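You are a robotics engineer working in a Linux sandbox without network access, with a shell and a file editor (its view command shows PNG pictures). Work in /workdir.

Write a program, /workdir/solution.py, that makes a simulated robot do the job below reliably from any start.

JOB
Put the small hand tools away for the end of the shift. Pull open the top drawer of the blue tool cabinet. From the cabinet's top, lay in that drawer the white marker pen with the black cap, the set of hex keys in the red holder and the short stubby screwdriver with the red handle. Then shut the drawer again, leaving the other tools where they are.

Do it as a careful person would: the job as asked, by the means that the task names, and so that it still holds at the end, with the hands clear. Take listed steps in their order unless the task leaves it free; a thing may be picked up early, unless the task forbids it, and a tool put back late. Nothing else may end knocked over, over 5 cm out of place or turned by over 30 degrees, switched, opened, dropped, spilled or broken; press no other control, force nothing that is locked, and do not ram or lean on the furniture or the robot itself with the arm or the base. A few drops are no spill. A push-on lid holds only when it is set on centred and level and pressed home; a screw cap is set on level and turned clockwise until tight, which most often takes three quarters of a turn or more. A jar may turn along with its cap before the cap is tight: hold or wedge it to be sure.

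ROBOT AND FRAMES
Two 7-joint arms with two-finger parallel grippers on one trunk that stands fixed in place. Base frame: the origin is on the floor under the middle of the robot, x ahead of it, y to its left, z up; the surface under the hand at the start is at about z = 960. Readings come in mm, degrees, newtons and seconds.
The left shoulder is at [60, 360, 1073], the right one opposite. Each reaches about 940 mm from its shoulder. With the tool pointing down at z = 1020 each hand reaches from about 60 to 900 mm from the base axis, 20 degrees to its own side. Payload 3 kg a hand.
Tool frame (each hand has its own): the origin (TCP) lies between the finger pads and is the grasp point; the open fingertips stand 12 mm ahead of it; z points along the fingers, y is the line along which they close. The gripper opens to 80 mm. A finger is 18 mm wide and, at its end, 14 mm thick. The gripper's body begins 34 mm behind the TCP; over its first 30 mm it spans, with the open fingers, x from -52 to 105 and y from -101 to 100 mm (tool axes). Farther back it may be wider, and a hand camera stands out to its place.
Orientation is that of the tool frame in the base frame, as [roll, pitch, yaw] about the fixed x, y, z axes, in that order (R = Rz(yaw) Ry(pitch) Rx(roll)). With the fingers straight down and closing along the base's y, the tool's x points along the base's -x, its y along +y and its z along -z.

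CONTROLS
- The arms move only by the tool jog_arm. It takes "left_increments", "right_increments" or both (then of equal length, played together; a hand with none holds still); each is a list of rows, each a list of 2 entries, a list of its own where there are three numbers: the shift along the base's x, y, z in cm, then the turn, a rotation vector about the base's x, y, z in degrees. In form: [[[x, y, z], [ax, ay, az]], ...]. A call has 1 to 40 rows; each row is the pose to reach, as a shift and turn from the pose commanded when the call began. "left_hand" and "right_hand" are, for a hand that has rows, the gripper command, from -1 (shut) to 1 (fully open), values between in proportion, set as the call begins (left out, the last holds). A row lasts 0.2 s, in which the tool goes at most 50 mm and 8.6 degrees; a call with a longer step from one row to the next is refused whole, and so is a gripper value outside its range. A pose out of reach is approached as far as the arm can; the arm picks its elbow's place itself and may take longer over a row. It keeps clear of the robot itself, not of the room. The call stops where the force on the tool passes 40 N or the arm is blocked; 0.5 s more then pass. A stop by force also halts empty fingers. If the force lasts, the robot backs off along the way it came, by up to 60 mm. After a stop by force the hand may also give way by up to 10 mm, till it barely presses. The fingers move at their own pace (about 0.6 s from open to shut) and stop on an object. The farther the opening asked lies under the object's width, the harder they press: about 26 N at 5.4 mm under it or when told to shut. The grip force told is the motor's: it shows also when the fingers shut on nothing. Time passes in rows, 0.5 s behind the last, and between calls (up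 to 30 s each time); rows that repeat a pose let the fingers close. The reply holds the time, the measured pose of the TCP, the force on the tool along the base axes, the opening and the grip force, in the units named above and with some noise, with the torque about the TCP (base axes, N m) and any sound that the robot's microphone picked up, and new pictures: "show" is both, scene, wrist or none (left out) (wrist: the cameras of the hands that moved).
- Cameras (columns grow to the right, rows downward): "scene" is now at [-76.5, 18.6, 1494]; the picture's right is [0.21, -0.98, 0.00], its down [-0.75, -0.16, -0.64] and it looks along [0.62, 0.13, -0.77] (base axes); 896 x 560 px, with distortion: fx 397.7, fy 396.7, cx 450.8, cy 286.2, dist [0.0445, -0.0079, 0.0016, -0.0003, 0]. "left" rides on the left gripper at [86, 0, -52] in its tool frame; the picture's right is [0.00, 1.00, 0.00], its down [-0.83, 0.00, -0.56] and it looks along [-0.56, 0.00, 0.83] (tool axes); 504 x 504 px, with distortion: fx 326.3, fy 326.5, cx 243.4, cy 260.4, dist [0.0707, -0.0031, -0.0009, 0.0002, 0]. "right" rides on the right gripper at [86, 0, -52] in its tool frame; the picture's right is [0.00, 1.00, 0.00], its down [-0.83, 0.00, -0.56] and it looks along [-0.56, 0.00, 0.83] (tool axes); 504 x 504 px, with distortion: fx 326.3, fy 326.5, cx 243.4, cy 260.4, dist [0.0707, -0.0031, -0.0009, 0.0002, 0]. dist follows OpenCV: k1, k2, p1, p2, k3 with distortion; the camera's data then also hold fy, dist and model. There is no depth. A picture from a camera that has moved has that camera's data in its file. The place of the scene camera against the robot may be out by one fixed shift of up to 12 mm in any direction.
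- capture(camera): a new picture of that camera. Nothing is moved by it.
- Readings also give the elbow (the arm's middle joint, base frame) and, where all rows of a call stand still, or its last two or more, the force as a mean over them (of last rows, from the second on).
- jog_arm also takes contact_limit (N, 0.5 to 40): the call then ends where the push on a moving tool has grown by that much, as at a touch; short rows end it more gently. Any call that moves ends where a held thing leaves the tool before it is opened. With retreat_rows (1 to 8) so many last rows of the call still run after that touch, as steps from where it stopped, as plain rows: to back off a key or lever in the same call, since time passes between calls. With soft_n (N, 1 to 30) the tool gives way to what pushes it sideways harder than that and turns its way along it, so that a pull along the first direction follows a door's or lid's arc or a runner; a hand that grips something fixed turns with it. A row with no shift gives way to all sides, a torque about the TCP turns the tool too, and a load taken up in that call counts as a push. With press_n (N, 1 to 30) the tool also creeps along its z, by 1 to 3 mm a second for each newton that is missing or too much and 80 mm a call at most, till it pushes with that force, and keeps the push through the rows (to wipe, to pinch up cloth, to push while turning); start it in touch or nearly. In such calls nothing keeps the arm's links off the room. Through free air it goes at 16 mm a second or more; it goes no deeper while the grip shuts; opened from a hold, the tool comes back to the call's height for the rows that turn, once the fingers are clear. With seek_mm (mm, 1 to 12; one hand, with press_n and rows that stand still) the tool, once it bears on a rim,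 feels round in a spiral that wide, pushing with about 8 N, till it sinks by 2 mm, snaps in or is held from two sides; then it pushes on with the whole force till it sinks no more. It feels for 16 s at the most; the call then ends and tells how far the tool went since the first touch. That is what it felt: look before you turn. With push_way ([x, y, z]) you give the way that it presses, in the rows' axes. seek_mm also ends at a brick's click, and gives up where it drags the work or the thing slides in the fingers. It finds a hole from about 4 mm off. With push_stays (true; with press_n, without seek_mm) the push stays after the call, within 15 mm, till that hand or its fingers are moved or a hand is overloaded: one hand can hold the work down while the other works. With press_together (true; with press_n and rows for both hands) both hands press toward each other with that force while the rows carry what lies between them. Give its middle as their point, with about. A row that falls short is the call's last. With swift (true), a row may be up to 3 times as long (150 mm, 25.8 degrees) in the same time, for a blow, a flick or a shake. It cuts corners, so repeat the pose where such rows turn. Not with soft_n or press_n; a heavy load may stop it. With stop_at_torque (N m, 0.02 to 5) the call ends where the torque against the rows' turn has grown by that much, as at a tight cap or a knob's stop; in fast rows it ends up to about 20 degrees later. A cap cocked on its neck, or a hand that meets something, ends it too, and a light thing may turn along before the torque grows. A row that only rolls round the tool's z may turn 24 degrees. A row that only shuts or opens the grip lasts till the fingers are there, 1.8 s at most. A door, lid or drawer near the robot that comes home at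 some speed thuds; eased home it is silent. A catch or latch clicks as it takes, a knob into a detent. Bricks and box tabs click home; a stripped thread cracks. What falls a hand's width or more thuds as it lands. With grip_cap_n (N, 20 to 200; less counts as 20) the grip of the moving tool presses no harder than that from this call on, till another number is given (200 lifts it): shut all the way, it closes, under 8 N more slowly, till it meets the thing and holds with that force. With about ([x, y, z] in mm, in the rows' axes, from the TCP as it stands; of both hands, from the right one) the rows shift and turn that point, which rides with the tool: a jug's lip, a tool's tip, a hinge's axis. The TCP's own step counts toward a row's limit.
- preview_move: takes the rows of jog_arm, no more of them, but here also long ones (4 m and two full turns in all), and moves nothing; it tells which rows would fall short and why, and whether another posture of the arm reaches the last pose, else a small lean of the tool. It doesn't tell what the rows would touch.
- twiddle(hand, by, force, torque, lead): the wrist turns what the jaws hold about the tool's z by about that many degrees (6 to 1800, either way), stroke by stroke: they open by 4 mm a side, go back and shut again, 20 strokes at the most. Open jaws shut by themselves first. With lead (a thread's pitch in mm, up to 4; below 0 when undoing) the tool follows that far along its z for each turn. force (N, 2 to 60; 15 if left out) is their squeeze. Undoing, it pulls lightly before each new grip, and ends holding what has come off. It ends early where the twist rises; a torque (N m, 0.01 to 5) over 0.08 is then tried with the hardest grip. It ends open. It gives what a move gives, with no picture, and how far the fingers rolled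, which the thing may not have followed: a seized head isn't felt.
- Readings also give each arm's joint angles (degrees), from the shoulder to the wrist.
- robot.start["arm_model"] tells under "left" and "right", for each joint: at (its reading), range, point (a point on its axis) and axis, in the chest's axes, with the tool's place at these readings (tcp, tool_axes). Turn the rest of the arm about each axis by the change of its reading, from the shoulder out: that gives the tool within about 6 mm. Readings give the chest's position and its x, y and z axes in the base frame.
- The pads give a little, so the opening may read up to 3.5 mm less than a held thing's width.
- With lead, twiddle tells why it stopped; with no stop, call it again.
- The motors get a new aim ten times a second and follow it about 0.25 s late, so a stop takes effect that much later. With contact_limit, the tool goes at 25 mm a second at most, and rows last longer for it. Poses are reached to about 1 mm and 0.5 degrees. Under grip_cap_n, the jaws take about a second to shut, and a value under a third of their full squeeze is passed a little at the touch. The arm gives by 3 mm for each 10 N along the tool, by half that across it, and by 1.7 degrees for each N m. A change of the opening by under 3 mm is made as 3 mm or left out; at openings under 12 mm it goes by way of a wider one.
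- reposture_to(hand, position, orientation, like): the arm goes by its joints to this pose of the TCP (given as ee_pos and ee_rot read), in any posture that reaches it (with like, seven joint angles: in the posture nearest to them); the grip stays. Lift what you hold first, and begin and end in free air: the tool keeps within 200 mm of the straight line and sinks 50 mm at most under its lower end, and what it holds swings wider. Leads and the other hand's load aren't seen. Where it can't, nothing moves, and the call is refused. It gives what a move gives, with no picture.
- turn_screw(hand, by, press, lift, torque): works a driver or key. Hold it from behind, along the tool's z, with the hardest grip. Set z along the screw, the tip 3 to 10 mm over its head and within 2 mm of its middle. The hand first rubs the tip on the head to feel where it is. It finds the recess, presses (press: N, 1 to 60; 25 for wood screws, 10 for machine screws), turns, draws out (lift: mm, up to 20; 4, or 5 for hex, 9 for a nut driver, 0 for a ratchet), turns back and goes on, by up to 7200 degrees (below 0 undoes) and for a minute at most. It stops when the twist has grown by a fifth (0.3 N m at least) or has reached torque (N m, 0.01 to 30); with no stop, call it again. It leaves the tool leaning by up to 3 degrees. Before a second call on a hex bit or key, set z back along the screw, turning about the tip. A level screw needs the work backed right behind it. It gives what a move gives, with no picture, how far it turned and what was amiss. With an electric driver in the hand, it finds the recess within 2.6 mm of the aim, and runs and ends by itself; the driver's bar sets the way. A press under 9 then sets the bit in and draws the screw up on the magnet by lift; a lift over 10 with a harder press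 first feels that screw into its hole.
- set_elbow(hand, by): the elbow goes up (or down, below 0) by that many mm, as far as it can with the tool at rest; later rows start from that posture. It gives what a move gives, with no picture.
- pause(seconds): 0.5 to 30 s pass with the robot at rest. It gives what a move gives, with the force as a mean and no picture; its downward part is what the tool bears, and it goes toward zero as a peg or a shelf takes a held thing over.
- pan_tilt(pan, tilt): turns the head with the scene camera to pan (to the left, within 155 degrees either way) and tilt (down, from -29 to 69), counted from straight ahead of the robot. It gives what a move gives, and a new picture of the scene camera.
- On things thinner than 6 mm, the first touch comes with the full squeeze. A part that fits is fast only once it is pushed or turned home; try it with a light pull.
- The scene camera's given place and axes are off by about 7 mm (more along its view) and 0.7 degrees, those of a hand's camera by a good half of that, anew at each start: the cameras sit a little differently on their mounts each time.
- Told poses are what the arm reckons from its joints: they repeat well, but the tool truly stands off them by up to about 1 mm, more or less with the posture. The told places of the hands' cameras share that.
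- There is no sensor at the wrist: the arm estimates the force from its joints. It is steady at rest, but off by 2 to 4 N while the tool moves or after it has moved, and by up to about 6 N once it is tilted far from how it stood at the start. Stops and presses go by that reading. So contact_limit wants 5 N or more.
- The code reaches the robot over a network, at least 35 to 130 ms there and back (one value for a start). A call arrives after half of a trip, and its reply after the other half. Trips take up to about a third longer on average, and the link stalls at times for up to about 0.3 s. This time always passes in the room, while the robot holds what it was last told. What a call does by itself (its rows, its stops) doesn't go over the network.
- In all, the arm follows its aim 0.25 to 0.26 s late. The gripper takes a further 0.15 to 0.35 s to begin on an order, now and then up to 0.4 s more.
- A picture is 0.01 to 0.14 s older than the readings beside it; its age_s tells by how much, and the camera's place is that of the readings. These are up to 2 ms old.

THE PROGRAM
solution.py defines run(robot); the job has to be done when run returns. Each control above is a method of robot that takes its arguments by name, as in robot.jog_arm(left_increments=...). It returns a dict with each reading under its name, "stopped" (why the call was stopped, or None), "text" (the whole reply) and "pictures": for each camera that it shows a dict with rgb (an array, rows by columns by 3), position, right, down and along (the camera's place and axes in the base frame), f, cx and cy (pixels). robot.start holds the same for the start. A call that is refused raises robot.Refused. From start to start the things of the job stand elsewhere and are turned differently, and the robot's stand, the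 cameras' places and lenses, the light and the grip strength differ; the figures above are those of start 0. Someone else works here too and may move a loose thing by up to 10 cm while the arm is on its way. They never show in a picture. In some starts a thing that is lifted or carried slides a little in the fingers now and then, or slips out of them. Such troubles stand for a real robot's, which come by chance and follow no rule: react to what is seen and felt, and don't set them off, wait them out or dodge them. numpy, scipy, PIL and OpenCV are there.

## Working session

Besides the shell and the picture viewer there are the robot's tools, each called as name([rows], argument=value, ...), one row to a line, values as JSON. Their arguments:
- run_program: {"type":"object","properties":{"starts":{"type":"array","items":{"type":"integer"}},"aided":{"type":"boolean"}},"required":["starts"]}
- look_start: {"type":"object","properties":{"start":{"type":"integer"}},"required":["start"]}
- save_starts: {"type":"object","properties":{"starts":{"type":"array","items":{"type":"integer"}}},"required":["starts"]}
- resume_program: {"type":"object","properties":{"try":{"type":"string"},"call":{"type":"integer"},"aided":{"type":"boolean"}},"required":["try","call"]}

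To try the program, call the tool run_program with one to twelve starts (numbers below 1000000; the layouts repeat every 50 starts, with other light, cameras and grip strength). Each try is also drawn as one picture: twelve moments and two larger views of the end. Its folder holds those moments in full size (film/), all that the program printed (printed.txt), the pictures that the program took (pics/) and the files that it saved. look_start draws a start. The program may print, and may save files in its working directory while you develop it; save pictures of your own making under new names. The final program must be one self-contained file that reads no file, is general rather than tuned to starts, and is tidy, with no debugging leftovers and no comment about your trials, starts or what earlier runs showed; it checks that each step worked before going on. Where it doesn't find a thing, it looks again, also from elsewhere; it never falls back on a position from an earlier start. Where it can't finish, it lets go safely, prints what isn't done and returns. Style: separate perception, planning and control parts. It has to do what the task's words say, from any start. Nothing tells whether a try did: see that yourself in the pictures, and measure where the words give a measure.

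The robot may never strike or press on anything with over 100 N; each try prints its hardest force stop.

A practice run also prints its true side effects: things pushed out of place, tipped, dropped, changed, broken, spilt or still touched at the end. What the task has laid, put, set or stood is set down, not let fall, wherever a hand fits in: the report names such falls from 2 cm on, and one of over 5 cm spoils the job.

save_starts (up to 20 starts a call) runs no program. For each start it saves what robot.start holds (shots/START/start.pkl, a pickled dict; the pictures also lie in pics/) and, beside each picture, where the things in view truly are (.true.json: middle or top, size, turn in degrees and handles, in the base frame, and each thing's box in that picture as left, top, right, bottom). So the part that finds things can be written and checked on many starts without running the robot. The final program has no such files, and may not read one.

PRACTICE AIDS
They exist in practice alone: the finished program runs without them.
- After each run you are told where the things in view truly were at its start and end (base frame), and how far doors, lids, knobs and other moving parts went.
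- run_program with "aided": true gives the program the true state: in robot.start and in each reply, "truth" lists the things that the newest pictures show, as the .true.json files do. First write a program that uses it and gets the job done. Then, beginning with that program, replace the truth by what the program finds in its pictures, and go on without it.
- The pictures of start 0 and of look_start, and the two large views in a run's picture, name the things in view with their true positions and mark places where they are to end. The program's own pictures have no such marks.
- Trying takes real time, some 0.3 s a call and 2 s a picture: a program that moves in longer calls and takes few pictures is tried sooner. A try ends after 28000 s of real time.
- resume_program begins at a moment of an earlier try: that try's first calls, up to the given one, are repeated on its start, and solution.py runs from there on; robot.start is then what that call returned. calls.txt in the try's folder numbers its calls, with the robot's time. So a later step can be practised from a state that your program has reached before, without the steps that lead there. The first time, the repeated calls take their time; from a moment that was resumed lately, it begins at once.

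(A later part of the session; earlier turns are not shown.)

```bash
cd /workdir && cat src/p0.py src/p1.py
```

```text
"""Put the marker pen, the hex key set and the stubby screwdriver into the top drawer.

The file has five parts: models (what the cabinet, the tools and the gripper are like),
perception (where they are), planning (how to take and lay a tool), control (moving the
arms) and the job itself. Lengths are in mm, angles in degrees, forces in newtons.
A planar pose is (x, y, yaw).
"""
import contextlib
import itertools
from dataclasses import dataclass, field, replace

import cv2
import numpy as np
from scipy.spatial.transform import Rotation

X, Y, Z = np.eye(3)
TOOL_DOWN = np.diag([-1.0, 1.0, -1.0])  # fingers down, camera towards the robot


def turn(axis, degrees):
    return Rotation.from_rotvec(np.asarray(axis) * degrees, degrees=True).as_matrix()


def wrapped(angle):
    return (angle + 180.0) % 360.0 - 180.0


def placed(points, pose, height=0.0):
    """Points given in the frame of a planar pose, in the base frame."""
    return np.asarray(points, float) @ turn(Z, pose[2]).T + [pose[0], pose[1], height]


def placed_many(points, poses, height=0.0):
    """The same for many poses at once: poses by points by 3."""
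    yaw = np.radians(poses[:, 2:3])
    cos, sin = np.cos(yaw).astype(np.float32), np.sin(yaw).astype(np.float32)
    x, y, z = points.T.astype(np.float32)
    out = np.empty((len(poses), len(points), 3), np.float32)
    out[..., 0] = cos * x - sin * y + poses[:, 0:1]
    out[..., 1] = sin * x + cos * y + poses[:, 1:2]
    out[..., 2] = z + height
    return out


def grid(*axes):
    return np.array(list(itertools.product(*axes)), float)


def spaced(low, high, step):
    return np.linspace(low, high, int(np.ceil((high - low) / step)) + 1)


# ======================================================================================
# Models
# ======================================================================================

# The cabinet's frame lies in the middle of its front face; x points into the cabinet.
MAT_Z = 960.0
RIM_Z = 970.0
RIM_WIDTH = 8.0
TOP_DEPTH = 460.0
TOP_HALF_WIDTH = 340.0
DRAWER_FLOOR_Z = 852.0
DRAWER_EDGE_Z = 930.0
DRAWER_HALF_WIDTH = 283.0  # inside
PANEL_THICKNESS = 18.0
PANEL_HALF_WIDTH = 315.0
PULL_DEPTH = 35.0  # the pull is an angle section: a flat top and a lip turned down
PULL_HALF_WIDTH = 291.0
PULL_HEIGHT = 24.0
PULL_MIDDLE_Z = 916.5

# How a patch of surface looks. PLAIN stands for anything but the thing's own colour, and
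# GLOSSY for steel and black plastic, which may or may not shine.
RED, BLUE, WHITE, WOOD, KEYS, PLAIN, GLOSSY = range(7)
SAMPLE_STEP = 1.5
ASPECT_CELL = 2.0


def turned(height, look, *profile):
    """Surface samples (point, normal, look) of a round body along x, from (x, radius) pairs."""
    rows = []
    for (x0, r0), (x1, r1) in zip(profile, profile[1:]):
        slope = np.arctan2(r0 - r1, x1 - x0)
        count = int(np.ceil(np.hypot(x1 - x0, r1 - r0) / SAMPLE_STEP))
        for share in (np.arange(count) + 0.5) / count:
            radius = r0 + share * (r1 - r0)
            around = np.linspace(0, 2 * np.pi, int(2 * np.pi * radius / SAMPLE_STEP) + 3)[1:]
            rows += [[x0 + share * (x1 - x0), radius * np.cos(a), height + radius * np.sin(a),
                      np.sin(slope), np.cos(slope) * np.cos(a), np.cos(slope) * np.sin(a), look]
                     for a in around]
    return np.array(rows)


def face(xs, ys, zs, normal, look):
    """Surface samples of a rectangle; of its three spans one is a single number."""
    axes = [[span] if np.isscalar(span) else
            spaced(span[0] + SAMPLE_STEP / 2, span[1] - SAMPLE_STEP / 2, SAMPLE_STEP)
            for span in (xs, ys, zs)]
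    points = grid(*axes)
    return np.c_[points, np.tile([*normal, look], (len(points), 1))]


def bar(xs, ys, zs, look):
    """Top and long sides of a box."""
    return np.vstack([face(xs, ys, zs[1], Z, look), face(xs, ys[0], zs, -Y, look),
                      face(xs, ys[1], zs, Y, look)])


def nose_down(samples, degrees, pivot):
    """Surface samples tipped forwards about a point."""
    rotation = turn(Y, degrees).T
    return np.c_[(samples[:, :3] - pivot) @ rotation + pivot, samples[:, 3:6] @ rotation, samples[:, 6]]


@dataclass
class Hold:
    """Where a tool is gripped: across its long axis, at a point on that axis."""
    height: float  # of the axis above the support
    width: float
    places: dict  # along the axis, with what speaks against each
    bites: tuple  # how far the pads reach past the axis, the best one first
    loose_bites: tuple  # the same where the fingers only have to push the tool aside
    most_roll: int  # of the hand round the axis


@dataclass
class Tip:
    """The glossy front part that tells a tool's ends apart, as a stretch of its axis."""
    start: tuple
    end: tuple
    radius: float


class Shape:
    """A tool lying on a level support, along x, with its middle above the origin."""

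    def __init__(self, parts, colour, anchor, least_match, clue=None, hold=None, pivot=None, tip=None):
        self.samples = np.vstack(parts)
        self.solid = self.samples[:, :3]
        self.colour = colour  # its main look
        self.clue = colour if clue is None else clue  # the look by which it is searched for
        self.anchor = np.array(anchor, float)  # a point with that look
        self.least_match = least_match
        self.hold = hold
        self.pivot = pivot  # turned end for end about this x, it looks much the same
        self.tip = tip
        self.length = np.ptp(self.solid[:, 0])
        self.outline = self.solid[::7]
        self.coloured = self.samples[::7, 6] < PLAIN  # of the outline's points
        self.aspects = {}

    def aspect(self, sight):
        """Points and looks of what is visible from a direction, in random order.

        Each stands for the same area of the picture. Small things get a plain border, in
        which their colour has to have ended.
        """
        key = tuple(np.round(8 * sight / np.linalg.norm(sight)).astype(int))
        if key not in self.aspects:
            towards = np.array(key) / np.linalg.norm(key)
            across = np.cross(towards, X if abs(towards[0]) < 0.7 else Y)
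            across /= np.linalg.norm(across)
            plane = np.array([across, np.cross(towards, across)])
            front = self.samples[self.samples[:, 3:6] @ towards >= 0]
            front = front[np.argsort(-front[:, :3] @ towards)]
            cells = np.floor(front[:, :3] @ plane.T / ASPECT_CELL).astype(int)
            low = cells.min(axis=0) - 5
            cells, first = np.unique(cells - low, axis=0, return_index=True)
            points, looks = front[first, :3], front[first, 6]
            middles = (cells + low + 0.5) * ASPECT_CELL
            points = points + (middles - points @ plane.T) @ plane
            if self.length < 150:
                filled = np.zeros(cells.max(axis=0) + 6, np.uint8)
                filled[tuple(cells.T)] = 1
                ring = np.argwhere(cv2.dilate(filled, np.ones((7, 7), np.uint8))
                                   > cv2.dilate(filled, np.ones((3, 3), np.uint8)))
                nearest = np.linalg.norm(ring[:, None] - cells, axis=2).argmin(axis=1)
                border = points[nearest] + (ring - cells[nearest]) * ASPECT_CELL @ plane
                points, looks = np.vstack([points, border]), np.r_[looks, np.full(len(ring), PLAIN)]
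            order = np.random.default_rng(0).permutation(np.nonzero(looks != GLOSSY)[0])
            self.aspects[key] = points[order], looks[order].astype(np.intp)
        return self.aspects[key]


MARKER, HEX_SET, STUBBY = "marker pen", "hex key set", "stubby screwdriver"
LEVEL, BRUSH, FLAT_DRIVER = "spirit level", "wire brush", "flat screwdriver"
WANTED = (MARKER, HEX_SET, STUBBY)
HEX_PLACES = {-2: 0, -11: 0.6, 7: 0.9, -20: 3.5}  # it is heavy, and swings down if held off its middle

# The ways each thing can lie. Large and distinct things come first: what they explain in
# a picture is not offered to the later ones.
SHAPES = {
    LEVEL: [Shape([bar((-217, -21), (-11, 11), (0, 52), RED),
                   bar((21, 217), (-11, 11), (0, 52), RED),
                   bar((-21, 21), (-11, 11), (0, 50), PLAIN),
                   bar((-225, -217), (-11, 11), (0, 52), PLAIN),
                   bar((217, 225), (-11, 11), (0, 52), PLAIN)],
                  RED, (75, 0, 40), 0.4)],
    BRUSH: [Shape([bar((-133, -15), (-8.5, 8.5), (32, 40), WOOD),
                   bar((-15, 128), (-12.5, 12.5), (31, 40), WOOD),
                   bar((-135, 135), (-15, 15), (20, 30), GLOSSY)],
                  WOOD, (50, 0, 38), 0.35)],
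    HEX_SET: [Shape([face((-52.5, 52.5), -17.5, (0, 27), -Y, RED),
                     face((-52.5, 52.5), 17.5, (0, 27), Y, RED),
                     face((-52.5, 52.5), (-17.5, -13), 27, Z, RED),
                     face((-52.5, 52.5), (13, 17.5), 27, Z, RED),
                     face((-41, 31), (-11, -4), 24, Z, KEYS),
                     face((-41, 23), (-4, 1.5), 24, Z, KEYS),
                     face((-41, 11), (1.5, 10), 24, Z, KEYS)],
                    RED, (-10, 0, 24), 0.3, clue=KEYS, pivot=0,
                    hold=Hold(14, 35, HEX_PLACES, (7, 4, 1, -2), (2, -3, -7), 16)),
              Shape([bar((-52.5, 52.5), (-14, 14), (0, 35), RED)],
                    RED, (0, 0, 35), 0.45,
                    hold=Hold(17.5, 28, HEX_PLACES, (8, 4, 1, -2), (2, -4, -9), 16))],
    STUBBY: [Shape([nose_down(part, 5, (-27, 0, 16.5)) for part in (
                    turned(16.5, RED, (-47, 0), (-45.5, 9), (-42.5, 14), (-39.5, 16.3)),
                    turned(16.5, PLAIN, (-39.5, 16.5), (-30, 17.5), (-16, 17), (-5, 12.2)),
                    turned(16.5, RED, (-5, 12.2), (3, 13.3), (4.6, 11), (5, 3)),
                    turned(16.5, GLOSSY, (5, 3), (47.5, 3)))],
                   RED, (-1, 0, 21), 0.2,
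                   hold=Hold(16.5, 35, {-27: 0, -32: 0.4, -21: 0.7}, (10, 7.5, 5, 3), (3, -1, -5), 24),
                   pivot=-21, tip=Tip((10, 0, 13.3), (27, 0, 11.8), 5))],
    FLAT_DRIVER: [Shape([turned(15.5, BLUE, (-109, 0), (-106, 11), (-94, 16.5)),
                         turned(15.5, PLAIN, (-94, 16.5), (-27, 13)),
                         turned(15.5, BLUE, (-27, 13), (-9, 12.5)),
                         turned(15.5, PLAIN, (-9, 3), (107, 3))],
                        BLUE, (-18, 0, 24), 0.3)],
    MARKER: [Shape([turned(9, GLOSSY, (-67.5, 7), (-59, 8)),
                    turned(9, WHITE, (-59, 9), (19, 9)),
                    turned(9, GLOSSY, (19, 9.5), (67.5, 9))],
                   WHITE, (-20, 0, 13), 0.35,
                   hold=Hold(9, 18, {-2: 0, -14: 0.3, 8: 0.6, -28: 1, 30: 1.4, -42: 2}, (5.5, 4, 2.5, 1), (0, -3.5), 16),
                   pivot=-20, tip=Tip((34, 0, 9), (62, 0, 9), 13))],
}

# The gripper in the tool frame, as boxes (x span, y span, z span). A finger's y counts
# outwards from its pad.
OPEN_WIDTH = 80.0
FINGERTIP = 12.5
PAD_CORNER = np.array([7.0, 0.0, 11.0])
FINGER_BOXES = [((-9, 9), (0, 14), (4, FINGERTIP)), ((-9, 9), (0, 16), (-9, 4)),
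                ((-10.5, 10.5), (8, 24), (-34, -14))]
HAND_BOXES = [((-19, 20), (-95, 95), (-100, -34)), ((-19, 20), (-103, 103), (-100, -44)),
              ((-52, -22), (-18, 18), (-88, -43)),  # housing opposite the camera
              ((75, 102), (-15, 15), (-88, -47)), ((95, 111), (-15, 15), (-80, -62)),  # camera
              ((-46, 46), (-25, 25), (-200, -103)), ((-33, 33), (-95, 46), (-150, -103))]
# Where a finger's dark pad borders on its light body: two ends and the way to the light side.
PAD_EDGES = [((9.4, 8.7, 9.6), (9.4, 8.9, -5.0), Y), ((9.4, 7.8, -5.3), (-8.6, 7.8, -4.8), Y),
             ((-8.6, 7.8, -4.8), (-8.6, 0.0, -4.8), -X)]
WRIST_BEHIND = 207.0  # the wrist's centre from the TCP, along and across the tool
WRIST_ASIDE = 88.0


def box_skin(boxes, step):
    """Points on the faces of boxes."""
    skins = []
    for box in boxes:
        points = grid(*(spaced(low, high, step) for low, high in box))
        skins.append(points[np.isclose(points[:, :, None], box).any(axis=(1, 2))])
    return np.vstack(skins)


def both_fingers(finger, opening):
    one = finger + [0, opening / 2, 0]
    return np.vstack([one, one * [1, -1, 1]])


FINGER_SKIN = box_skin(FINGER_BOXES, 6)
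HAND_SKIN = box_skin(HAND_BOXES, 14)
HAND_CORNERS = np.vstack([box_skin(HAND_BOXES, 1000),
                          both_fingers(box_skin(FINGER_BOXES, 1000), OPEN_WIDTH)])



# ======================================================================================
# Perception
# ======================================================================================

def ramp(values, low, high):
    return np.clip((values - low) / (high - low), 0.0, 1.0)


class View:
    """A picture with its camera, and the parts of it that are hidden or explained."""

    def __init__(self, picture, correction=0.0):
        self.position = (np.asarray(picture["position"]) + correction).astype(np.float32)
        self.axes = np.array([picture["right"], picture["down"], picture["along"]], np.float32)
        self.matrix = np.array([[picture["f"], 0, picture["cx"]],
                                [0, picture.get("fy", picture["f"]), picture["cy"]], [0, 0, 1]])
        self.distortion = np.array(picture.get("dist", np.zeros(5)), float)
        self.rgb = cv2.GaussianBlur(np.asarray(picture["rgb"], np.float32), (0, 0), 0.7)
        self.grey = self.rgb.mean(axis=2)
        red, _, blue = self.rgb.transpose(2, 0, 1)
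        self.blueness = ramp((blue - red) / (blue + 10), 0.22, 0.45)
        self.free = np.ones(self.grey.shape, np.uint8)

    def pixels(self, points):
        """Columns and rows of points, and whether they lie in front of the lens."""
        local = (points - self.position) @ self.axes.T
        depth = np.maximum(local[..., 2], 1.0)
        x, y = np.clip(local[..., 0] / depth, -2, 2), np.clip(local[..., 1] / depth, -2, 2)
        k1, k2, p1, p2, k3 = self.distortion.tolist()
        (fx, _, cx), (_, fy, cy) = self.matrix[:2].tolist()
        r2 = np.minimum(x * x + y * y, 3.0)
        scale = 1 + r2 * (k1 + r2 * (k2 + r2 * k3))
        u = fx * (x * scale + 2 * p1 * x * y + p2 * (r2 + 2 * x * x)) + cx
        v = fy * (y * scale + 2 * p2 * x * y + p1 * (r2 + 2 * y * y)) + cy
        return u, v, local[..., 2] > 1.0

    def cells(self, points):
        """Rows and columns to index the picture with, and which points can be seen there."""
        u, v, ahead = self.pixels(points)
        rows, columns = self.grey.shape
        inside = ahead & (u >= 0) & (u <= columns - 1) & (v >= 0) & (v <= rows - 1)
        row = np.where(inside, v + 0.5, 0).astype(np.intp)
        column = np.where(inside, u + 0.5, 0).astype(np.intp)
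        return row, column, inside & (self.free[row, column] > 0)

    def sample(self, image, points):
        row, column, seen = self.cells(points)
        return image[row, column], seen

    def onto_plane(self, u, v, height):
        """Where the rays through pixels meet a level plane."""
< truncated lines 327-419 >
..."Improve a planar pose by pattern search with the given (shift, turn) step sizes."""
    moves = grid((0, -1, 1), (0, -1, 1), (0, -1, 1))
    for shift, swing in steps:
        for _ in range(6):
            poses = pose + moves @ turn(Z, pose[2]).T * [shift, shift, swing]
            best = int(np.argmax(score(poses)))
            pose = poses[best]
            if best == 0:
                break
    return pose


def rim_line(inset):
    """Points round the cabinet's top, that far inside the rim, and their outward normals."""
    front, back = RIM_WIDTH + inset, TOP_DEPTH - RIM_WIDTH - inset
    side = TOP_HALF_WIDTH - RIM_WIDTH - inset
    across, along = np.linspace(-320, 320, 101), np.linspace(20, TOP_DEPTH - 20, 67)
    edges = [(grid([front], across, [0]), -X), (grid([back], across, [0]), X),
             (grid(along, [-side], [0]), -Y), (grid(along, [side], [0]), Y)]
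    return (np.vstack([points for points, _ in edges]),
            np.vstack([np.tile(normal, (len(points), 1)) for points, normal in edges]))


def rim_contrast(view, poses, bands):
    """How well the blue of the rim ends where the mat would begin, from -1 to 1."""
    edge, outward = rim_line(1.2)  # blur lets the blue reach a little over the mat
    camera = turn(Z, -poses[0, 2]) @ (view.position - [*poses[0, :2], 0])
    from_outside = ((camera - edge) * outward).sum(axis=1) > 0
    edge[:, 2] = np.where(from_outside, RIM_Z, MAT_Z - 2)
    contrast = 0.0
    for band in bands:
        rim, rim_seen = view.sample(view.blueness, placed_many(edge + band * outward, poses))
        mat, mat_seen = view.sample(view.blueness, placed_many(edge - band * outward, poses))
        contrast += ((rim - mat) * (rim_seen & mat_seen)).mean(axis=1)
    return contrast / len(bands)


def refine_cabinet(views, guess):
    """The cabinet's pose from views of its whole top and a rough guess; or None."""
    poses = guess + grid(np.arange(-48, 49, 4), np.arange(-48, 49, 4), np.arange(-3, 4))
    fits = []
    for view in views:
        pose = climb(lambda near: rim_contrast(view, near, (1, 2.5, 4, 5.5, 7)),
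                     poses[rim_contrast(view, poses, (3, 6)).argmax()], ((2, 0.3), (1, 0.15), (0.5, 0.08)))
        if rim_contrast(view, pose[None], (5,))[0] > 0.2:
            fits.append(pose)
    return np.mean(fits, axis=0) if fits else None


def nudge_cabinet(view, cabinet):
    """The cabinet's pose, shifted a little to suit whatever part of the rim a close view shows."""
    shifts = grid(spaced(-7, 7, 0.5), spaced(-7, 7, 0.5), [0])
    scores = rim_contrast(view, cabinet + shifts, (0.7, 1.5, 3)) - 2e-4 * (shifts ** 2).sum(axis=1)
    return cabinet + shifts[scores.argmax()]


def find_cabinet(view):
    """The rough pose of the dark mat in its blue rim, from a distant view; or None."""
    near_blue = cv2.dilate(view.blueness, np.ones((11, 11), np.uint8))
    dark = (1 - view.blueness) * ramp(view.grey / np.median(view.grey), 2.0, 1.3)
    across, along = np.linspace(-290, 290, 16), np.linspace(50, 400, 8)
    front, behind_front = grid([0], across, [0]), grid([RIM_WIDTH + 8], across, [0])
    sides = grid(along, (-TOP_HALF_WIDTH, TOP_HALF_WIDTH), [0])
    inside = np.vstack([grid((35, 55, 100, 250, 400), across[::2], [0]), sides * [1, 0.91, 1]])
    best, best_score = None, 0.35
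    for yaw in np.arange(-12, 12.1, 1.5):
        poses = grid(np.arange(250, 680, 5), np.arange(-360, 361, 10), [yaw])
        scores = 1.0
        for image, points, power in ((view.blueness, front, 1), (dark, behind_front, 1),
                                     (near_blue, sides, 2), (dark, inside, 3)):
            values, seen = view.sample(image, placed_many(points, poses, RIM_Z))
            scores = scores * (values * seen).mean(axis=1) ** power
        if scores.max() > best_score:
            best, best_score = poses[scores > 0.97 * scores.max()].mean(axis=0), scores.max()
    return best


def drawer_opening(view, cabinet):
    """How far the top drawer is out, from where its blue panel meets the pull; or None."""
    across = np.linspace(-250, 250, 51)
    dull = 1 - view.blueness
    dark = dull * ramp(view.grey, 130, 90)

    def share(image, offsets):
        strip = placed(grid(offsets, across, [0]), cabinet, DRAWER_EDGE_Z)
        values, seen = view.sample(image, strip)
        return values[seen].mean() if seen.mean() > 0.15 else 0.0

    def score(opening):
        inside = share(dark, np.linspace(30 - opening, -30, 6)) if opening > 70 else 0.0
        return inside * min(share(view.blueness, np.array([1, 3, 6, 10]) - opening),
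                            share(dull, np.array([-1, -3, -6, -10]) - opening))

    openings = np.arange(70.0, 380.0)
    scores = np.array([score(opening) for opening in openings])
    return float(openings[scores.argmax()]) if scores.max() > 0.5 else None


@dataclass
class Sighting:
    shape: Shape
    pose: np.ndarray
    support: float  # height of what it lies on
    evidence: float = 0.0  # pixels that speak for it, less those that speak against
    match: float = 0.0  # the same as a share of its coloured pixels
    seen: float = 0.0  # share of its coloured parts that the picture shows
    sureness: float = 0.0  # that it points this way and not the other, as log odds

    @property
    def in_drawer(self):
        return self.support == DRAWER_FLOOR_Z

    def outline(self):
        return placed(self.shape.outline, self.pose, self.support)

    def is_near(self, pose):
        return np.linalg.norm(self.pose[:2] - pose[:2]) < 10

    def is_credible(self):
        least_seen = min(0.3, 40 / self.shape.length)
        return self.match >= self.shape.least_match and self.seen >= least_seen and self.evidence > 40

    def is_clear(self):
        return self.seen > 0.7 and self.match > 1.3 * self.shape.least_match


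class Finder:
    """Fits the shapes to one picture of one support: the mat, or the drawer's floor."""

    def __init__(self, view, cabinet, support, xs, half_width):
        self.view, self.cabinet, self.support = view, cabinet, support
        self.xs, self.half_width = xs, half_width
        ground = grid(spaced(xs[0] + 8, xs[1] - 8, 8), spaced(8 - half_width, half_width - 8, 8), [5])
        ground = placed(ground, cabinet, support)
        values, seen = view.sample(view.grey, ground)
        self.looks = view.looks(support, max(float(np.median(values[seen])), 15.0) if seen.any() else 45.0)
        window = np.zeros_like(view.free)
        u, v, ahead = view.pixels(ground)
        if ahead.sum() > 2:
            cv2.fillConvexPoly(window, cv2.convexHull(np.c_[u, v][ahead].astype(np.int32)), 1)
        self.looks[BLUE] *= window  # the cabinet's own blue is no tool's

    def on_support(self, points, slack=0.0):
        local = (points[:, :2] - self.cabinet[:2]) @ turn(Z, self.cabinet[2])[:2, :2]
        return ((local[:, 0] > self.xs[0] - slack) & (local[:, 0] < self.xs[1] + slack)
                & (np.abs(local[:, 1]) < self.half_width + slack))

    def weigh(self, shape, poses, count):
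        """For neighbouring poses: the evidence, the coloured pixels seen, and their share."""
        sight = self.view.position - placed([shape.anchor], poses[0], self.support)[0]
        points, looks = shape.aspect(turn(Z, -poses[0, 2]) @ sight)
        coloured = looks[:count] != PLAIN
        there = placed_many(points[:count], poses, self.support)
        pixels = ((ASPECT_CELL * self.view.matrix[0, 0]) ** 2 * max(1, len(points) / count)
                  / ((there[0] - self.view.position) ** 2).sum(axis=1))
        row, column, seen = self.view.cells(there)
        likeness = self.looks[np.where(coloured, looks[:count], shape.colour), row, column]
        votes = np.where(coloured, 2 * likeness - 1, -likeness)
        shown = seen & coloured
        return (votes * seen) @ pixels, shown @ pixels, shown.sum(axis=1) / max(coloured.sum(), 1)

    def judge(self, shape, pose):
        (evidence,), (shown,), (share,) = self.weigh(shape, pose[None], 2500)
        return Sighting(shape, pose, self.support, evidence, evidence / (shown + 1e-6), share)

    def refine(self, shape, pose, shifts=(5, 2.5, 1.2, 0.6)):
        steps = [(shift, shift * 120 / shape.length) for shift in shifts]
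        return self.judge(shape, climb(lambda poses: self.weigh(shape, poses, 1500)[0], pose, steps))

    def guesses(self, shape):
        """The few best poses among those that put the shape's anchor on its clue colour."""
        v, u = np.nonzero((self.looks[shape.clue] > 0.5) & (self.view.free > 0))
        if len(u) < 10:
            return []
        spots = self.view.onto_plane(u, v, self.support + shape.anchor[2])
        cell = 4.0 + shape.length / 80
        spots = np.unique(np.round(spots[self.on_support(spots), :2] / cell), axis=0) * cell
        spots = spots[::len(spots) // 1200 + 1]
        patches = np.floor(spots / max(80, shape.length)) @ [1, 100]
        best = []
        for patch in np.unique(patches):
            near = spots[patches == patch]
            for yaw in np.arange(0, 360, min(15, 2000 / shape.length)):
                poses = np.c_[near - (turn(Z, yaw) @ shape.anchor)[:2], np.full(len(near), yaw)]
                evidence = self.weigh(shape, poses, 350)[0]
                best.append((evidence.max(), poses[evidence.argmax()]))
        return [pose for evidence, pose in sorted(best, key=lambda b: -b[0])[:8] if evidence > 0]

    def search(self, name):
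        """The best fit of a thing anywhere on the support, or None."""
        for shape in SHAPES[name]:
            fits = [self.refine(shape, pose) for pose in self.guesses(shape)]
            fits = [fit for fit in fits if fit.is_credible() and self.on_support(
                placed(shape.outline[shape.coloured], fit.pose), RIM_WIDTH).mean() > 0.85]
            if fits:
                return max(fits, key=lambda fit: fit.evidence)
        return None

    def follow(self, name, known):
        """Where a thing is now, given where it was: there still, elsewhere, or None."""
        in_view = self.judge(known.shape, known.pose).seen
        fit = self.refine(known.shape, known.pose, (2.5, 1.2, 0.6))
        enough = max(0.75 * known.match, known.shape.least_match) if name in WANTED else 0.0
        if fit.seen < 0.1 and name in WANTED or fit.match < enough:
            found = self.search(name)
            if found and found.evidence > fit.evidence and (in_view > 0.5 or found.is_clear()):
                return self.oriented(found, known)
            if in_view > 0.5 and not fit.is_credible():
                return None
        if fit.seen > 0.8 and fit.is_credible():
            return self.oriented(fit, known)
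        return replace(known, seen=fit.seen if fit.is_credible() else 0.0)

    def oriented(self, thing, known=None):
        """The fit, turned end for end if this picture and the earlier ones speak for that."""
        shape, tip = thing.shape, thing.shape.tip
        if shape.pivot is None:
            return thing
        x, y, _ = placed([[2 * shape.pivot, 0, 0]], thing.pose)[0]
        other = self.refine(shape, np.array([x, y, thing.pose[2] + 180]), (2.5, 1.2, 0.6))
        odds = (3 if tip else 12) * (thing.match - other.match)
        for sign, fit in ((1, thing), (-1, other)) if tip else ():
            streaks = self.view.streaks(*placed([tip.start, tip.end], fit.pose, self.support), tip.radius)
            if streaks is not None:
                odds += sign * np.clip(np.log(streaks / 0.01 + 1e-6), -1.2, 1.5)
        if known is not None:
            alike = np.cos(np.radians(thing.pose[2] - known.pose[2]))
            odds += known.sureness * np.sign(alike) * (abs(alike) > 0.8)
        return replace(thing if odds >= 0 else other, sureness=min(abs(odds), 2.2))


@dataclass
class Scene:
    """What is known: the cabinet's pose, how far the drawer is out, and the things by name."""
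    cabinet: np.ndarray
    opening: float = 0.0
    things: dict = field(default_factory=dict)

    def point(self, x, y, z):
        """A point given in the cabinet's frame."""
        return placed([[x, y, z]], self.cabinet)[0]

    def top_finder(self, view):
        return Finder(view, self.cabinet, MAT_Z, (RIM_WIDTH, TOP_DEPTH - RIM_WIDTH),
                      TOP_HALF_WIDTH - RIM_WIDTH)

    def drawer_finder(self, view):
        view.cover(placed(grid(spaced(0, TOP_DEPTH, 20), spaced(-TOP_HALF_WIDTH, TOP_HALF_WIDTH, 20),
                               (DRAWER_EDGE_Z, RIM_Z)), self.cabinet), 2)
        view.cover(placed(grid(np.array([-PULL_DEPTH, PANEL_THICKNESS]) - self.opening,
                               spaced(-PANEL_HALF_WIDTH, PANEL_HALF_WIDTH, 20), [DRAWER_EDGE_Z]),
                          self.cabinet), 2)
        return Finder(view, self.cabinet, DRAWER_FLOOR_Z, (PANEL_THICKNESS - self.opening, 80.0),
                      DRAWER_HALF_WIDTH)

    def survey(self, views):
        """Find the things on the top afresh, each where the views together speak for it most."""
        finders = [self.top_finder(view) for view in views]
        for name in SHAPES:
            known = self.things.get(name)
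            if known is not None and known.in_drawer:
                continue
            options = [[finder.refine(found.shape, found.pose, (2.5, 1.2)) for finder in finders]
                       for found in filter(None, (finder.search(name) for finder in finders))]
            fits = max(options, default=[], key=lambda fits: sum(fit.evidence for fit in fits)
                       + max(fit.evidence for fit in fits))
            found, own = None, {}
            for finder, fit in sorted(zip(finders, fits), key=lambda pair: pair[1].evidence):
                if fit.is_credible():
                    found = own[finder] = finder.oriented(fit, found)
            if self.note(name, found):
                for finder in finders:
                    finder.view.cover(own.get(finder, self.things[name]).outline(), 3)

    def note(self, name, found):
        """Record a sighting or its lack. Of the tools that stay, only a clear one counts."""
        if name in WANTED or name not in self.things or found and found.is_clear():
            self.things.pop(name, None)
            if found:
                self.things[name] = found
        return name in self.things

    def update(self, finder):
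        """Bring what is known of one support up to date with a view of a part of it."""
        for name in SHAPES:
            known = self.things.get(name)
            if known is None and (name in WANTED or finder.support == MAT_Z):
                found = finder.search(name)
                found = finder.oriented(found) if found and found.seen > 0.5 else None
            elif known is not None and known.support == finder.support:
                found = finder.follow(name, known)
            else:
                continue
            if self.note(name, found):
                finder.view.cover(self.things[name].outline(), 3)
```

```bash
cd /workdir && sed -n 48,150p src/p1.py
```

```text
        return image[row, column], seen

    def onto_plane(self, u, v, height):
        """Where the rays through pixels meet a level plane."""
        pixels = np.c_[u, v].astype(np.float64).reshape(-1, 1, 2)
        flat = cv2.undistortPoints(pixels, self.matrix, self.distortion).reshape(-1, 2)
        rays = np.c_[flat, np.ones(len(flat))] @ self.axes
        rays = rays[rays[:, 2] < -0.1]
        return self.position + rays * ((height - self.position[2]) / rays[:, 2:])

    def cover(self, points, margin):
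        """Leave out of later searches what a convex thing hides, with a margin in mm."""
        u, v, ahead = self.pixels(points)
        if ahead.sum() < 3:
            return
        hull = cv2.convexHull(np.c_[u, v][ahead].round().astype(np.int32))
        distance = np.median(np.linalg.norm(points - self.position, axis=1))
        cv2.fillConvexPoly(self.free, hull, 0)
        cv2.polylines(self.free, [hull], True, 0, int(2 * margin * self.matrix[0, 0] / distance) + 1)

    def cover_fingers(self, position, orientation, opening):
        for box in FINGER_BOXES:
            for finger in np.split(both_fingers(grid(*box), opening), 2):
                self.cover(finger @ orientation.T + position, 6)

    def streaks(self, start, end, radius):
        """How strongly fine streaks run along a line, within a radius of it; None if unseen."""
        across = np.cross(end - start, self.position - start)
        offsets = np.arange(-radius - 5, radius + 5.1, 0.5)
        strip = (np.linspace(start, end, 24)[:, None]
                 + offsets[:, None] * across / np.linalg.norm(across)).astype(np.float32)
        inner = np.abs(offsets) <= radius
        rows = self.cells(strip)[2][:, inner].all(axis=1)
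        if rows.sum() < 7:
            return None
        rgb = cv2.remap(self.rgb, *self.pixels(strip)[:2], cv2.INTER_LINEAR)
        shade = np.log(rgb.mean(axis=2) + 8)
        detail = shade - cv2.GaussianBlur(shade, (21, 1), 2.5)
        coloured = (np.ptp(rgb, axis=2) > 0.4 * (rgb.max(axis=2) + 10)).astype(np.uint8)
        coloured = cv2.erode(coloured, np.ones((1, 7), np.uint8))
        detail[cv2.dilate(coloured, np.ones((3, 19), np.uint8)) > 0] = 0
        return np.abs(np.median(detail[rows][:, inner], axis=0)).mean()

    def looks(self, support, ground):
        """How much each pixel has each look, given the dark support's height and brightness."""
        red, green, blue = self.rgb.transpose(2, 0, 1)
        top, bottom = self.rgb.max(axis=2), self.rgb.min(axis=2)
        warmth = (green - blue) / (red + 10)
        looks = np.zeros((PLAIN, *red.shape), np.float32)
        looks[RED] = ramp((red - green - 0.5 * np.maximum(blue - red, 0)) / (red + 20)
                          - 2.5 * np.maximum(warmth - 0.03, 0), 0.08, 0.24)
        looks[BLUE] = self.blueness * ramp(top / ground, 1.2, 1.8)
        span = int(30 * self.matrix[0, 0] / max(self.position[2] - support, 60)) | 1
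        around = cv2.morphologyEx(cv2.blur(bottom, (3, 3)), cv2.MORPH_OPEN, np.ones((span, span), np.uint8))
        lift = bottom / (np.clip(around, 0.6 * ground, 2.5 * ground) + 3)
        looks[WHITE] = ((0.8 * ramp(lift, 1.15, 1.5) + 0.2 * ramp(lift, 1.7, 2.3))
                        * ramp(bottom / (top + 1), 0.5, 0.65))
        looks[WOOD] = (ramp(warmth, 0.05, 0.13) * ramp((red - green) / (red + 10), 0.0, 0.06)
                       * ramp(red / ground, 1.2, 1.7) * (1 - looks[RED]))
        leafy = ramp((green - red) / (green + 10), 0.15, 0.3) * ramp(top / ground, 1.1, 1.6)
        looks[KEYS] = np.maximum.reduce([looks[BLUE], looks[WHITE], leafy,
                                         ramp(warmth, 0.2, 0.35) * ramp(top / ground, 1.2, 1.8)])
        return looks


def camera_offset(view, shade, position, orientation):
    """How far a hand's camera sits off its told place (tool axes), judged by the finger pads.

    shade is the log brightness of one or more pictures with the hand open. None if the edges of
    the two pads don't show clearly.
    """
    lines = [np.linspace(start, end, int(1.4 * np.linalg.norm(np.subtract(start, end))))[1:-1]
             for start, end, _ in PAD_EDGES]
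    edge = np.vstack(lines)
    to_light = np.repeat([way for _, _, way in PAD_EDGES], [len(line) for line in lines], axis=0)

    def score(shifts, bands):
        contrast = 0.0
        for band in bands:
            (light, light_seen), (dark, dark_seen) = (
                view.sample(shade, both_fingers(edge + way * to_light, OPEN_WIDTH) @ orientation.T
                            + position - shifts[:, None]) for way in (band, -band))
            contrast += np.clip(light - dark, -0.3, 0.5) * (light_seen & dark_seen) / len(bands)
        worse, better = np.sort(contrast.reshape(len(shifts), 2, -1).mean(axis=2)).T
        return 0.8 * worse + 0.2 * better

    shifts = grid(spaced(-11, 11, 1), spaced(-11, 11, 1), spaced(-16, 16, 2)) @ view.axes
    shift = shifts[score(shifts, (0.6, 1.2)).argmax()]
    for step in (0.6, 0.25):
        shifts = shift + step * grid(range(-3, 4), range(-3, 4), range(-6, 7, 2)) @ view.axes
        scores = score(shifts, (0.3, 0.6))
        shift = shifts[scores > scores.max() - 0.004].mean(axis=0)
    return shift @ orientation if scores.max() > 0.31 else None


def climb(score, pose, steps):
    """Improve a planar pose by pattern search with the given (shift, turn) step sizes."""
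    moves = grid((0, -1, 1), (0, -1, 1), (0, -1, 1))
    for shift, swing in steps:
        for _ in range(6):
            poses = pose + moves @ turn(Z, pose[2]).T * [shift, shift, swing]
            best = int(np.argmax(score(poses)))
            pose = poses[best]
```

```bash
cd /workdir && cat src/p2.py
```

```text
# ======================================================================================
# Planning
# ======================================================================================

LONGEST_REACH = 708.0  # from the shoulder to the wrist's centre
SHORTEST_REACH = 300.0
TWIST_RANGE = (-105.0, 195.0)  # of the right hand against its arm's plane; the left is mirrored
TRAVEL_Z = MAT_Z + 72  # the hand and its load pass above this, clear of the tallest tool
MARGIN_COSTS = {8: 0.0, 5: 0.8, 3: 2.0, 2: 3.5}  # sideways clearance of the fingers
LAYING_MARGIN_COSTS = {42: 0.0, 32: 0.4, 22: 0.9, 14: 1.8, 8: 3.2}  # and of a tool in the drawer
HAND_MARGIN = 8


def hand_frame(yaw, pitch=0.0, roll=0.0):
    """Fingers down and the camera behind, for a heading; pitch lifts the camera."""
    return turn(Z, yaw) @ turn(X, roll) @ turn(Y, pitch) @ TOOL_DOWN


def angle_between(one, other):
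    return np.degrees(np.arccos(np.clip((np.sum(one * other) - 1) / 2, -1, 1)))


def lean_and_heading(orientation):
    """A hand's orientation as a heading with the fingers down, then a lean (rotation vector)."""
    axis = np.cross(-Z, orientation[:, 2])
    angle = np.degrees(np.arctan2(np.linalg.norm(axis), -orientation[2, 2]))
    lean = axis / (np.linalg.norm(axis) + 1e-9) * angle
    upright = turn(lean, -1) @ orientation
    return lean, np.degrees(np.arctan2(-upright[1, 0], -upright[0, 0]))


class Reach:
    """Which poses one arm can take, by the distance of its wrist and the twist of its hand."""

    def __init__(self, side, shoulder):
        self.side = side
        self.shoulder = np.asarray(shoulder, float)
        self.sign = 1 if side == "right" else -1

    def stretch(self, position, orientation):
        fingers = orientation[:, 2]
        offset = position - WRIST_BEHIND * fingers - self.shoulder
        along = offset @ fingers
        across = np.linalg.norm(offset - np.multiply.outer(along, fingers), axis=-1)
        return np.hypot(along, across - WRIST_ASIDE)

    def heading(self, position, orientation):
        """The hand's heading, wound the way the last joint has to take, and its twist."""
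        wrist = position - WRIST_BEHIND * orientation[:, 2] - self.shoulder
        plane = np.degrees(np.arctan2(wrist[1], wrist[0]))
        middle = np.mean(TWIST_RANGE)
        twist = wrapped(self.sign * (lean_and_heading(orientation)[1] - plane) - middle) + middle
        return plane + self.sign * twist, twist

    def posture(self, position, orientation):
        """Rough joint angles for a pose with the elbow on top."""
        heading, twist = self.heading(position, orientation)
        return [self.sign * heading - twist, 0, 0, 110, 0, 75, -twist]

    def cost(self, positions, orientation):
        """What speaks against going to each of some neighbouring positions from above."""
        _, twist = self.heading(positions[0], orientation)
        if not TWIST_RANGE[0] < twist < TWIST_RANGE[1]:
            return np.full(len(positions), np.inf)
        longest = self.stretch(above(positions, orientation), orientation)
        shortest = self.stretch(positions, orientation)
        cost = (0.06 * np.maximum(longest - LONGEST_REACH + 25, 0) + 0.002 * longest
                + 0.01 * np.maximum(SHORTEST_REACH + 80 - shortest, 0) + 0.003 * abs(twist)
                + 0.04 * max(abs(twist - np.mean(TWIST_RANGE)) - 130, 0))
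        return np.where((longest > LONGEST_REACH) | (shortest < SHORTEST_REACH), np.inf, cost)

    def pulled_in(self, position, orientation):
        """The position, moved level towards the shoulder until it is within easy reach."""
        position = np.array(position, float)
        inward = (self.shoulder - position) * [1, 1, 0]
        for share in np.linspace(0, 0.5, 101):
            if self.stretch(position + share * inward, orientation) < LONGEST_REACH - 10:
                break
        return position + share * inward

    def path(self, start, end, step):
        """Poses from one pose to another on a straight line, eased at both ends."""
        leans = [lean_and_heading(orientation)[0] for _, orientation in (start, end)]
        headings = [self.heading(*pose)[0] for pose in (start, end)]
        swing = abs(headings[1] - headings[0]) + np.linalg.norm(leans[1] - leans[0])
        return [(start[0] + share * (end[0] - start[0]),
                 turn(leans[0] + share * (leans[1] - leans[0]), 1)
                 @ hand_frame(headings[0] + share * (headings[1] - headings[0])))
                for share in eased(max(np.linalg.norm(end[0] - start[0]) / step, swing / 7.5))]


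def eased(steps):
    """Shares of a way, none longer than 1 / steps, the first and last ones shorter."""
    speeds = np.r_[0.3, 0.7, np.ones(int(np.ceil(max(steps - 2, 0)))), 0.7, 0.3]
    return np.cumsum(speeds) / speeds.sum()


def above(position, orientation, load=None):
    """The point over a position at which the open hand and its load are at travel height."""
    parts = [HAND_CORNERS] + ([] if load is None else [load])
    lowest = (np.vstack(parts) @ orientation[2]).min()
    return position * [1, 1, 0] + (TRAVEL_Z - lowest) * Z


class Terrain:
    """A height map round a spot, one cell to the millimetre."""
    RADIUS = 300

    def __init__(self, scene, middle, without=None):
        self.corner = np.asarray(middle[:2]) - self.RADIUS
        cells = np.indices((2 * self.RADIUS, 2 * self.RADIUS)).transpose(1, 2, 0) + 0.5
        local = (cells + self.corner - scene.cabinet[:2]) @ turn(Z, scene.cabinet[2])[:2, :2]
        x, y = local[..., 0], np.abs(local[..., 1])
        on_top = (x > 0) & (x < TOP_DEPTH) & (y < TOP_HALF_WIDTH)
        on_mat = (x > RIM_WIDTH) & (x < TOP_DEPTH - RIM_WIDTH) & (y < TOP_HALF_WIDTH - RIM_WIDTH)
        in_drawer = (x < 0) & (x > PANEL_THICKNESS - scene.opening) & (y < DRAWER_HALF_WIDTH)
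        self.heights = np.select([on_mat, on_top, in_drawer], [MAT_Z, RIM_Z, DRAWER_FLOOR_Z],
                                 DRAWER_EDGE_Z).astype(np.float32)
        for name, thing in scene.things.items():
            if name != without:
                points = placed(thing.shape.solid, thing.pose, thing.support)
                np.maximum.at(self.heights, self.cells(points), points[:, 2] + 2)
        self.widened = {}

    def cells(self, points):
        cells = np.clip((points[..., :2] - self.corner).astype(np.intp), 0, 2 * self.RADIUS - 1)
        return cells[..., 0], cells[..., 1]

    def gaps(self, points, positions, margin):
        """For each position, how far points that are carried there stay above everything."""
        if margin not in self.widened:
            disc = cv2.getStructuringElement(cv2.MORPH_ELLIPSE, (2 * margin + 1, 2 * margin + 1))
            self.widened[margin] = cv2.dilate(self.heights, disc)
        there = positions[:, None] + points
        return there[..., 2] - self.widened[margin][self.cells(there)]

    def clearance(self, points, positions, margin):
        return self.gaps(points, positions, margin).min(axis=1)


@dataclass
class HandPose:
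    side: str
    position: np.ndarray
    orientation: np.ndarray
    opening: float
    cost: float

    def is_near(self, other):
        return (self.side == other.side and np.linalg.norm(self.position - other.position) < 30
                and angle_between(self.orientation, other.orientation) < 20)


def reluctance(side, orientation, present, failed):
    """A cost for changing an earlier plan, and a higher one for repeating a failed one."""
    cost = 0.0
    if present is not None:
        cost += 1.5 if side != present.side else 0.012 * angle_between(orientation, present.orientation)
    for pose in failed:
        if pose.side == side:
            cost += 3 * max(1 - angle_between(orientation, pose.orientation) / 30, 0)
    return cost


def plan_grasp(scene, name, reaches, present=None, failed=(), loose=False):
    """The best pose to lower an open hand to, straight down, to grip a tool; or None.

    A loose grasp only has to bring the fingertips down on both sides of the tool.
    """
    thing = scene.things[name]
    hold = thing.shape.hold
    everything, others = Terrain(scene, thing.pose), Terrain(scene, thing.pose, without=name)
    axis = turn(Z, thing.pose[2])[:, 0]
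    depths = hold.loose_bites if loose else hold.bites
    choices = list(itertools.product(hold.places, depths))
    spots = placed([[place, 0, hold.height] for place, _ in choices], thing.pose, thing.support)
    bites = np.array([bite for _, bite in choices])
    grip_costs = np.array([hold.places[place] + 0.6 * depths.index(bite) ** 2 for place, bite in choices])

    attitudes = [(0.04 * abs(pitch - 14) + 0.09 * abs(roll) + 0.12 * abs(skew), way, skew, pitch, roll)
                 for way in (0, 180) for skew in (0, -12, 12, -24, 24, -36, 36)
                 for pitch in range(-28, 43, 7)
                 for roll in range(-hold.most_roll, hold.most_roll + 1, hold.most_roll // 4)]
    best = None
    for attitude_cost, way, skew, pitch, roll in sorted(attitudes):
        bound = np.inf if best is None else best.cost
        if attitude_cost >= bound:
            break
        orientation = hand_frame(thing.pose[2] + way + skew, pitch, roll)
        forward = np.cross(axis, orientation[:, 1])
        forward *= np.sign(forward @ orientation[:, 2]) / np.linalg.norm(forward)
        positions = spots - np.outer(np.abs(forward @ orientation) @ PAD_CORNER - bites, forward)
        side_costs = np.array([reach.cost(positions, orientation)
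                               + reluctance(reach.side, orientation, present, failed)
                               for reach in reaches])
        costs = attitude_cost + grip_costs + side_costs.min(axis=0)
        open_to = np.nonzero(costs < bound)[0]
        if len(open_to):
            shut = both_fingers(FINGER_SKIN, hold.width) @ orientation.T
            open_to = open_to[others.clearance(shut, positions[open_to], 1) > 0.3]
        if len(open_to):
            hand = HAND_SKIN @ orientation.T
            open_to = open_to[everything.clearance(hand, positions[open_to], HAND_MARGIN) > 4]
        if not len(open_to):
            continue
        for gap in (14, 19, 10, 7, 4.5, 3):
            opening = min(hold.width + 2 * gap, OPEN_WIDTH)
            fingers = both_fingers(FINGER_SKIN, opening) @ orientation.T
            for margin, margin_cost in MARGIN_COSTS.items():
                fits = open_to[everything.clearance(fingers, positions[open_to], margin) > 0.3]
                if len(fits):
                    pick = fits[costs[fits].argmin()]
                    if best is None or costs[pick] + margin_cost < best.cost:
                        best = HandPose(reaches[side_costs[:, pick].argmin()].side, positions[pick],
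                                        orientation, opening, costs[pick] + margin_cost)
    return best


def plan_shift(scene, name, reaches, to_beat, present=None, failed=()):
    """A loose grasp and a push across the mat after which a grasp costs less; or None."""
    loose = plan_grasp(scene, name, reaches, present, failed, loose=True)
    if loose is None:
        return None
    thing = scene.things[name]
    others = Terrain(scene, thing.pose, without=name)
    fingers = both_fingers(FINGER_SKIN, thing.shape.hold.width + 14) @ loose.orientation.T
    hand = HAND_SKIN @ loose.orientation.T
    across = loose.orientation[:, 1] * [1, 1, 0]
    best = None
    for way in (across, -across):
        for distance in (10, 20, 35, 60):
            shifts = np.outer(spaced(0, distance, 4), way / np.linalg.norm(way))
            overlaps = (others.gaps(thing.outline() + Z, shifts, 1) < 0).sum(axis=1)
            if ((np.diff(overlaps) > 0).any()
                    or others.clearance(fingers, loose.position + shifts[2:], 1).min() < 0
                    or others.clearance(hand, loose.position + shifts, HAND_MARGIN).min() < 2):
                break
            moved = replace(thing, pose=thing.pose + shifts[-1])
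            grasp = plan_grasp(replace(scene, things={**scene.things, name: moved}), name, reaches)
            if grasp and grasp.cost + 0.02 * distance < to_beat:
                best, to_beat = (loose, shifts[-1]), grasp.cost + 0.02 * distance
    return best


@dataclass
class Load:
    """A gripped tool in the hand's frame; shutting has squared it up between the pads."""
    shape: Shape
    origin: np.ndarray
    axes: np.ndarray
    sureness: float

    @classmethod
    def gripped(cls, thing, position, orientation):
        hold = thing.shape.hold
        along = turn(Z, thing.pose[2])[:, 0] @ orientation
        middle = (placed([[0, 0, hold.height]], thing.pose, thing.support)[0] - position) @ orientation
        squared = along * [1, 0, 1] / np.hypot(along[0], along[2])
        held_at = -middle @ along
        up = np.cross(squared, Y) * -np.sign(squared[0])
        origin = (middle + held_at * along) * [1, 0, 1] - held_at * squared - hold.height * up
        return cls(thing.shape, origin, np.array([squared, np.cross(up, squared), up]).T, thing.sureness)

    def outline(self):
        return np.vstack([self.shape.outline, self.shape.outline * [1, 1, 0]]) @ self.axes.T + self.origin

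    @property
    def level_pitch(self):
        """The pitch of the hand at which the tool is level."""
        return np.degrees(np.arctan2(self.axes[0, 2], -self.axes[2, 2]))

    def lying(self, position, orientation, support):
        """Where the tool lies after it is set down with the hand in that pose."""
        along = orientation @ self.axes[:, 0]
        middle = position + orientation @ (self.origin + self.shape.hold.height * self.axes[:, 2])
        pose = np.array([*middle[:2], np.degrees(np.arctan2(along[1], along[0]))])
        return Sighting(self.shape, pose, support, match=0.6, sureness=self.sureness)


def plan_laying(scene, load, reach, failed=()):
    """The best pose at which a gripped tool lies on a free part of the drawer's floor; or None."""
    middle = placed([[-scene.opening / 2, 0, 0]], scene.cabinet)[0]
    terrain = Terrain(scene, middle)
    opening = min(load.shape.hold.width + 16, OPEN_WIDTH)
    slots = grid(np.arange(70 - scene.opening, -60, 6), np.arange(-170, 171, 17), [0])
    best = None
    for pitch, way in itertools.product(load.level_pitch + np.array([0, -7, 7, -14, 14, -21, 21]), (0, 180)):
        orientation = hand_frame(scene.cabinet[2] + way, pitch)
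        height = DRAWER_FLOOR_Z - (load.origin - load.axes[:, 0] * (load.origin @ load.axes[:, 0])) @ orientation[2]
        positions = placed(slots, scene.cabinet, height)
        costs = (0.15 * abs(pitch - load.level_pitch) + way / 90 + 0.004 * np.abs(slots[:, 1])
                 + np.concatenate([reach.cost(position[None], orientation) for position in positions]))
        for pose in failed:
            costs += 4 * (np.abs(positions[:, 1] - pose.position[1]) < 45)
        flat = load.outline() @ orientation.T * [1, 1, 0] + (DRAWER_FLOOR_Z + 1 - height) * Z
        lower = np.vstack([flat[::3], both_fingers(FINGER_SKIN, opening) @ orientation.T + 8 * Z])
        hand = HAND_SKIN @ orientation.T
        for margin, margin_cost in LAYING_MARGIN_COSTS.items():
            open_to = np.nonzero(costs + margin_cost < (np.inf if best is None else best.cost))[0]
            if len(open_to):
                open_to = open_to[terrain.clearance(lower, positions[open_to], margin) > 0]
            if len(open_to):
                open_to = open_to[terrain.clearance(hand, positions[open_to], min(margin, 14)) > 4]
            if len(open_to):
                pick = open_to[costs[open_to].argmin()]
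                best = HandPose(reach.side, positions[pick], orientation, opening, costs[pick] + margin_cost)
    return best
```

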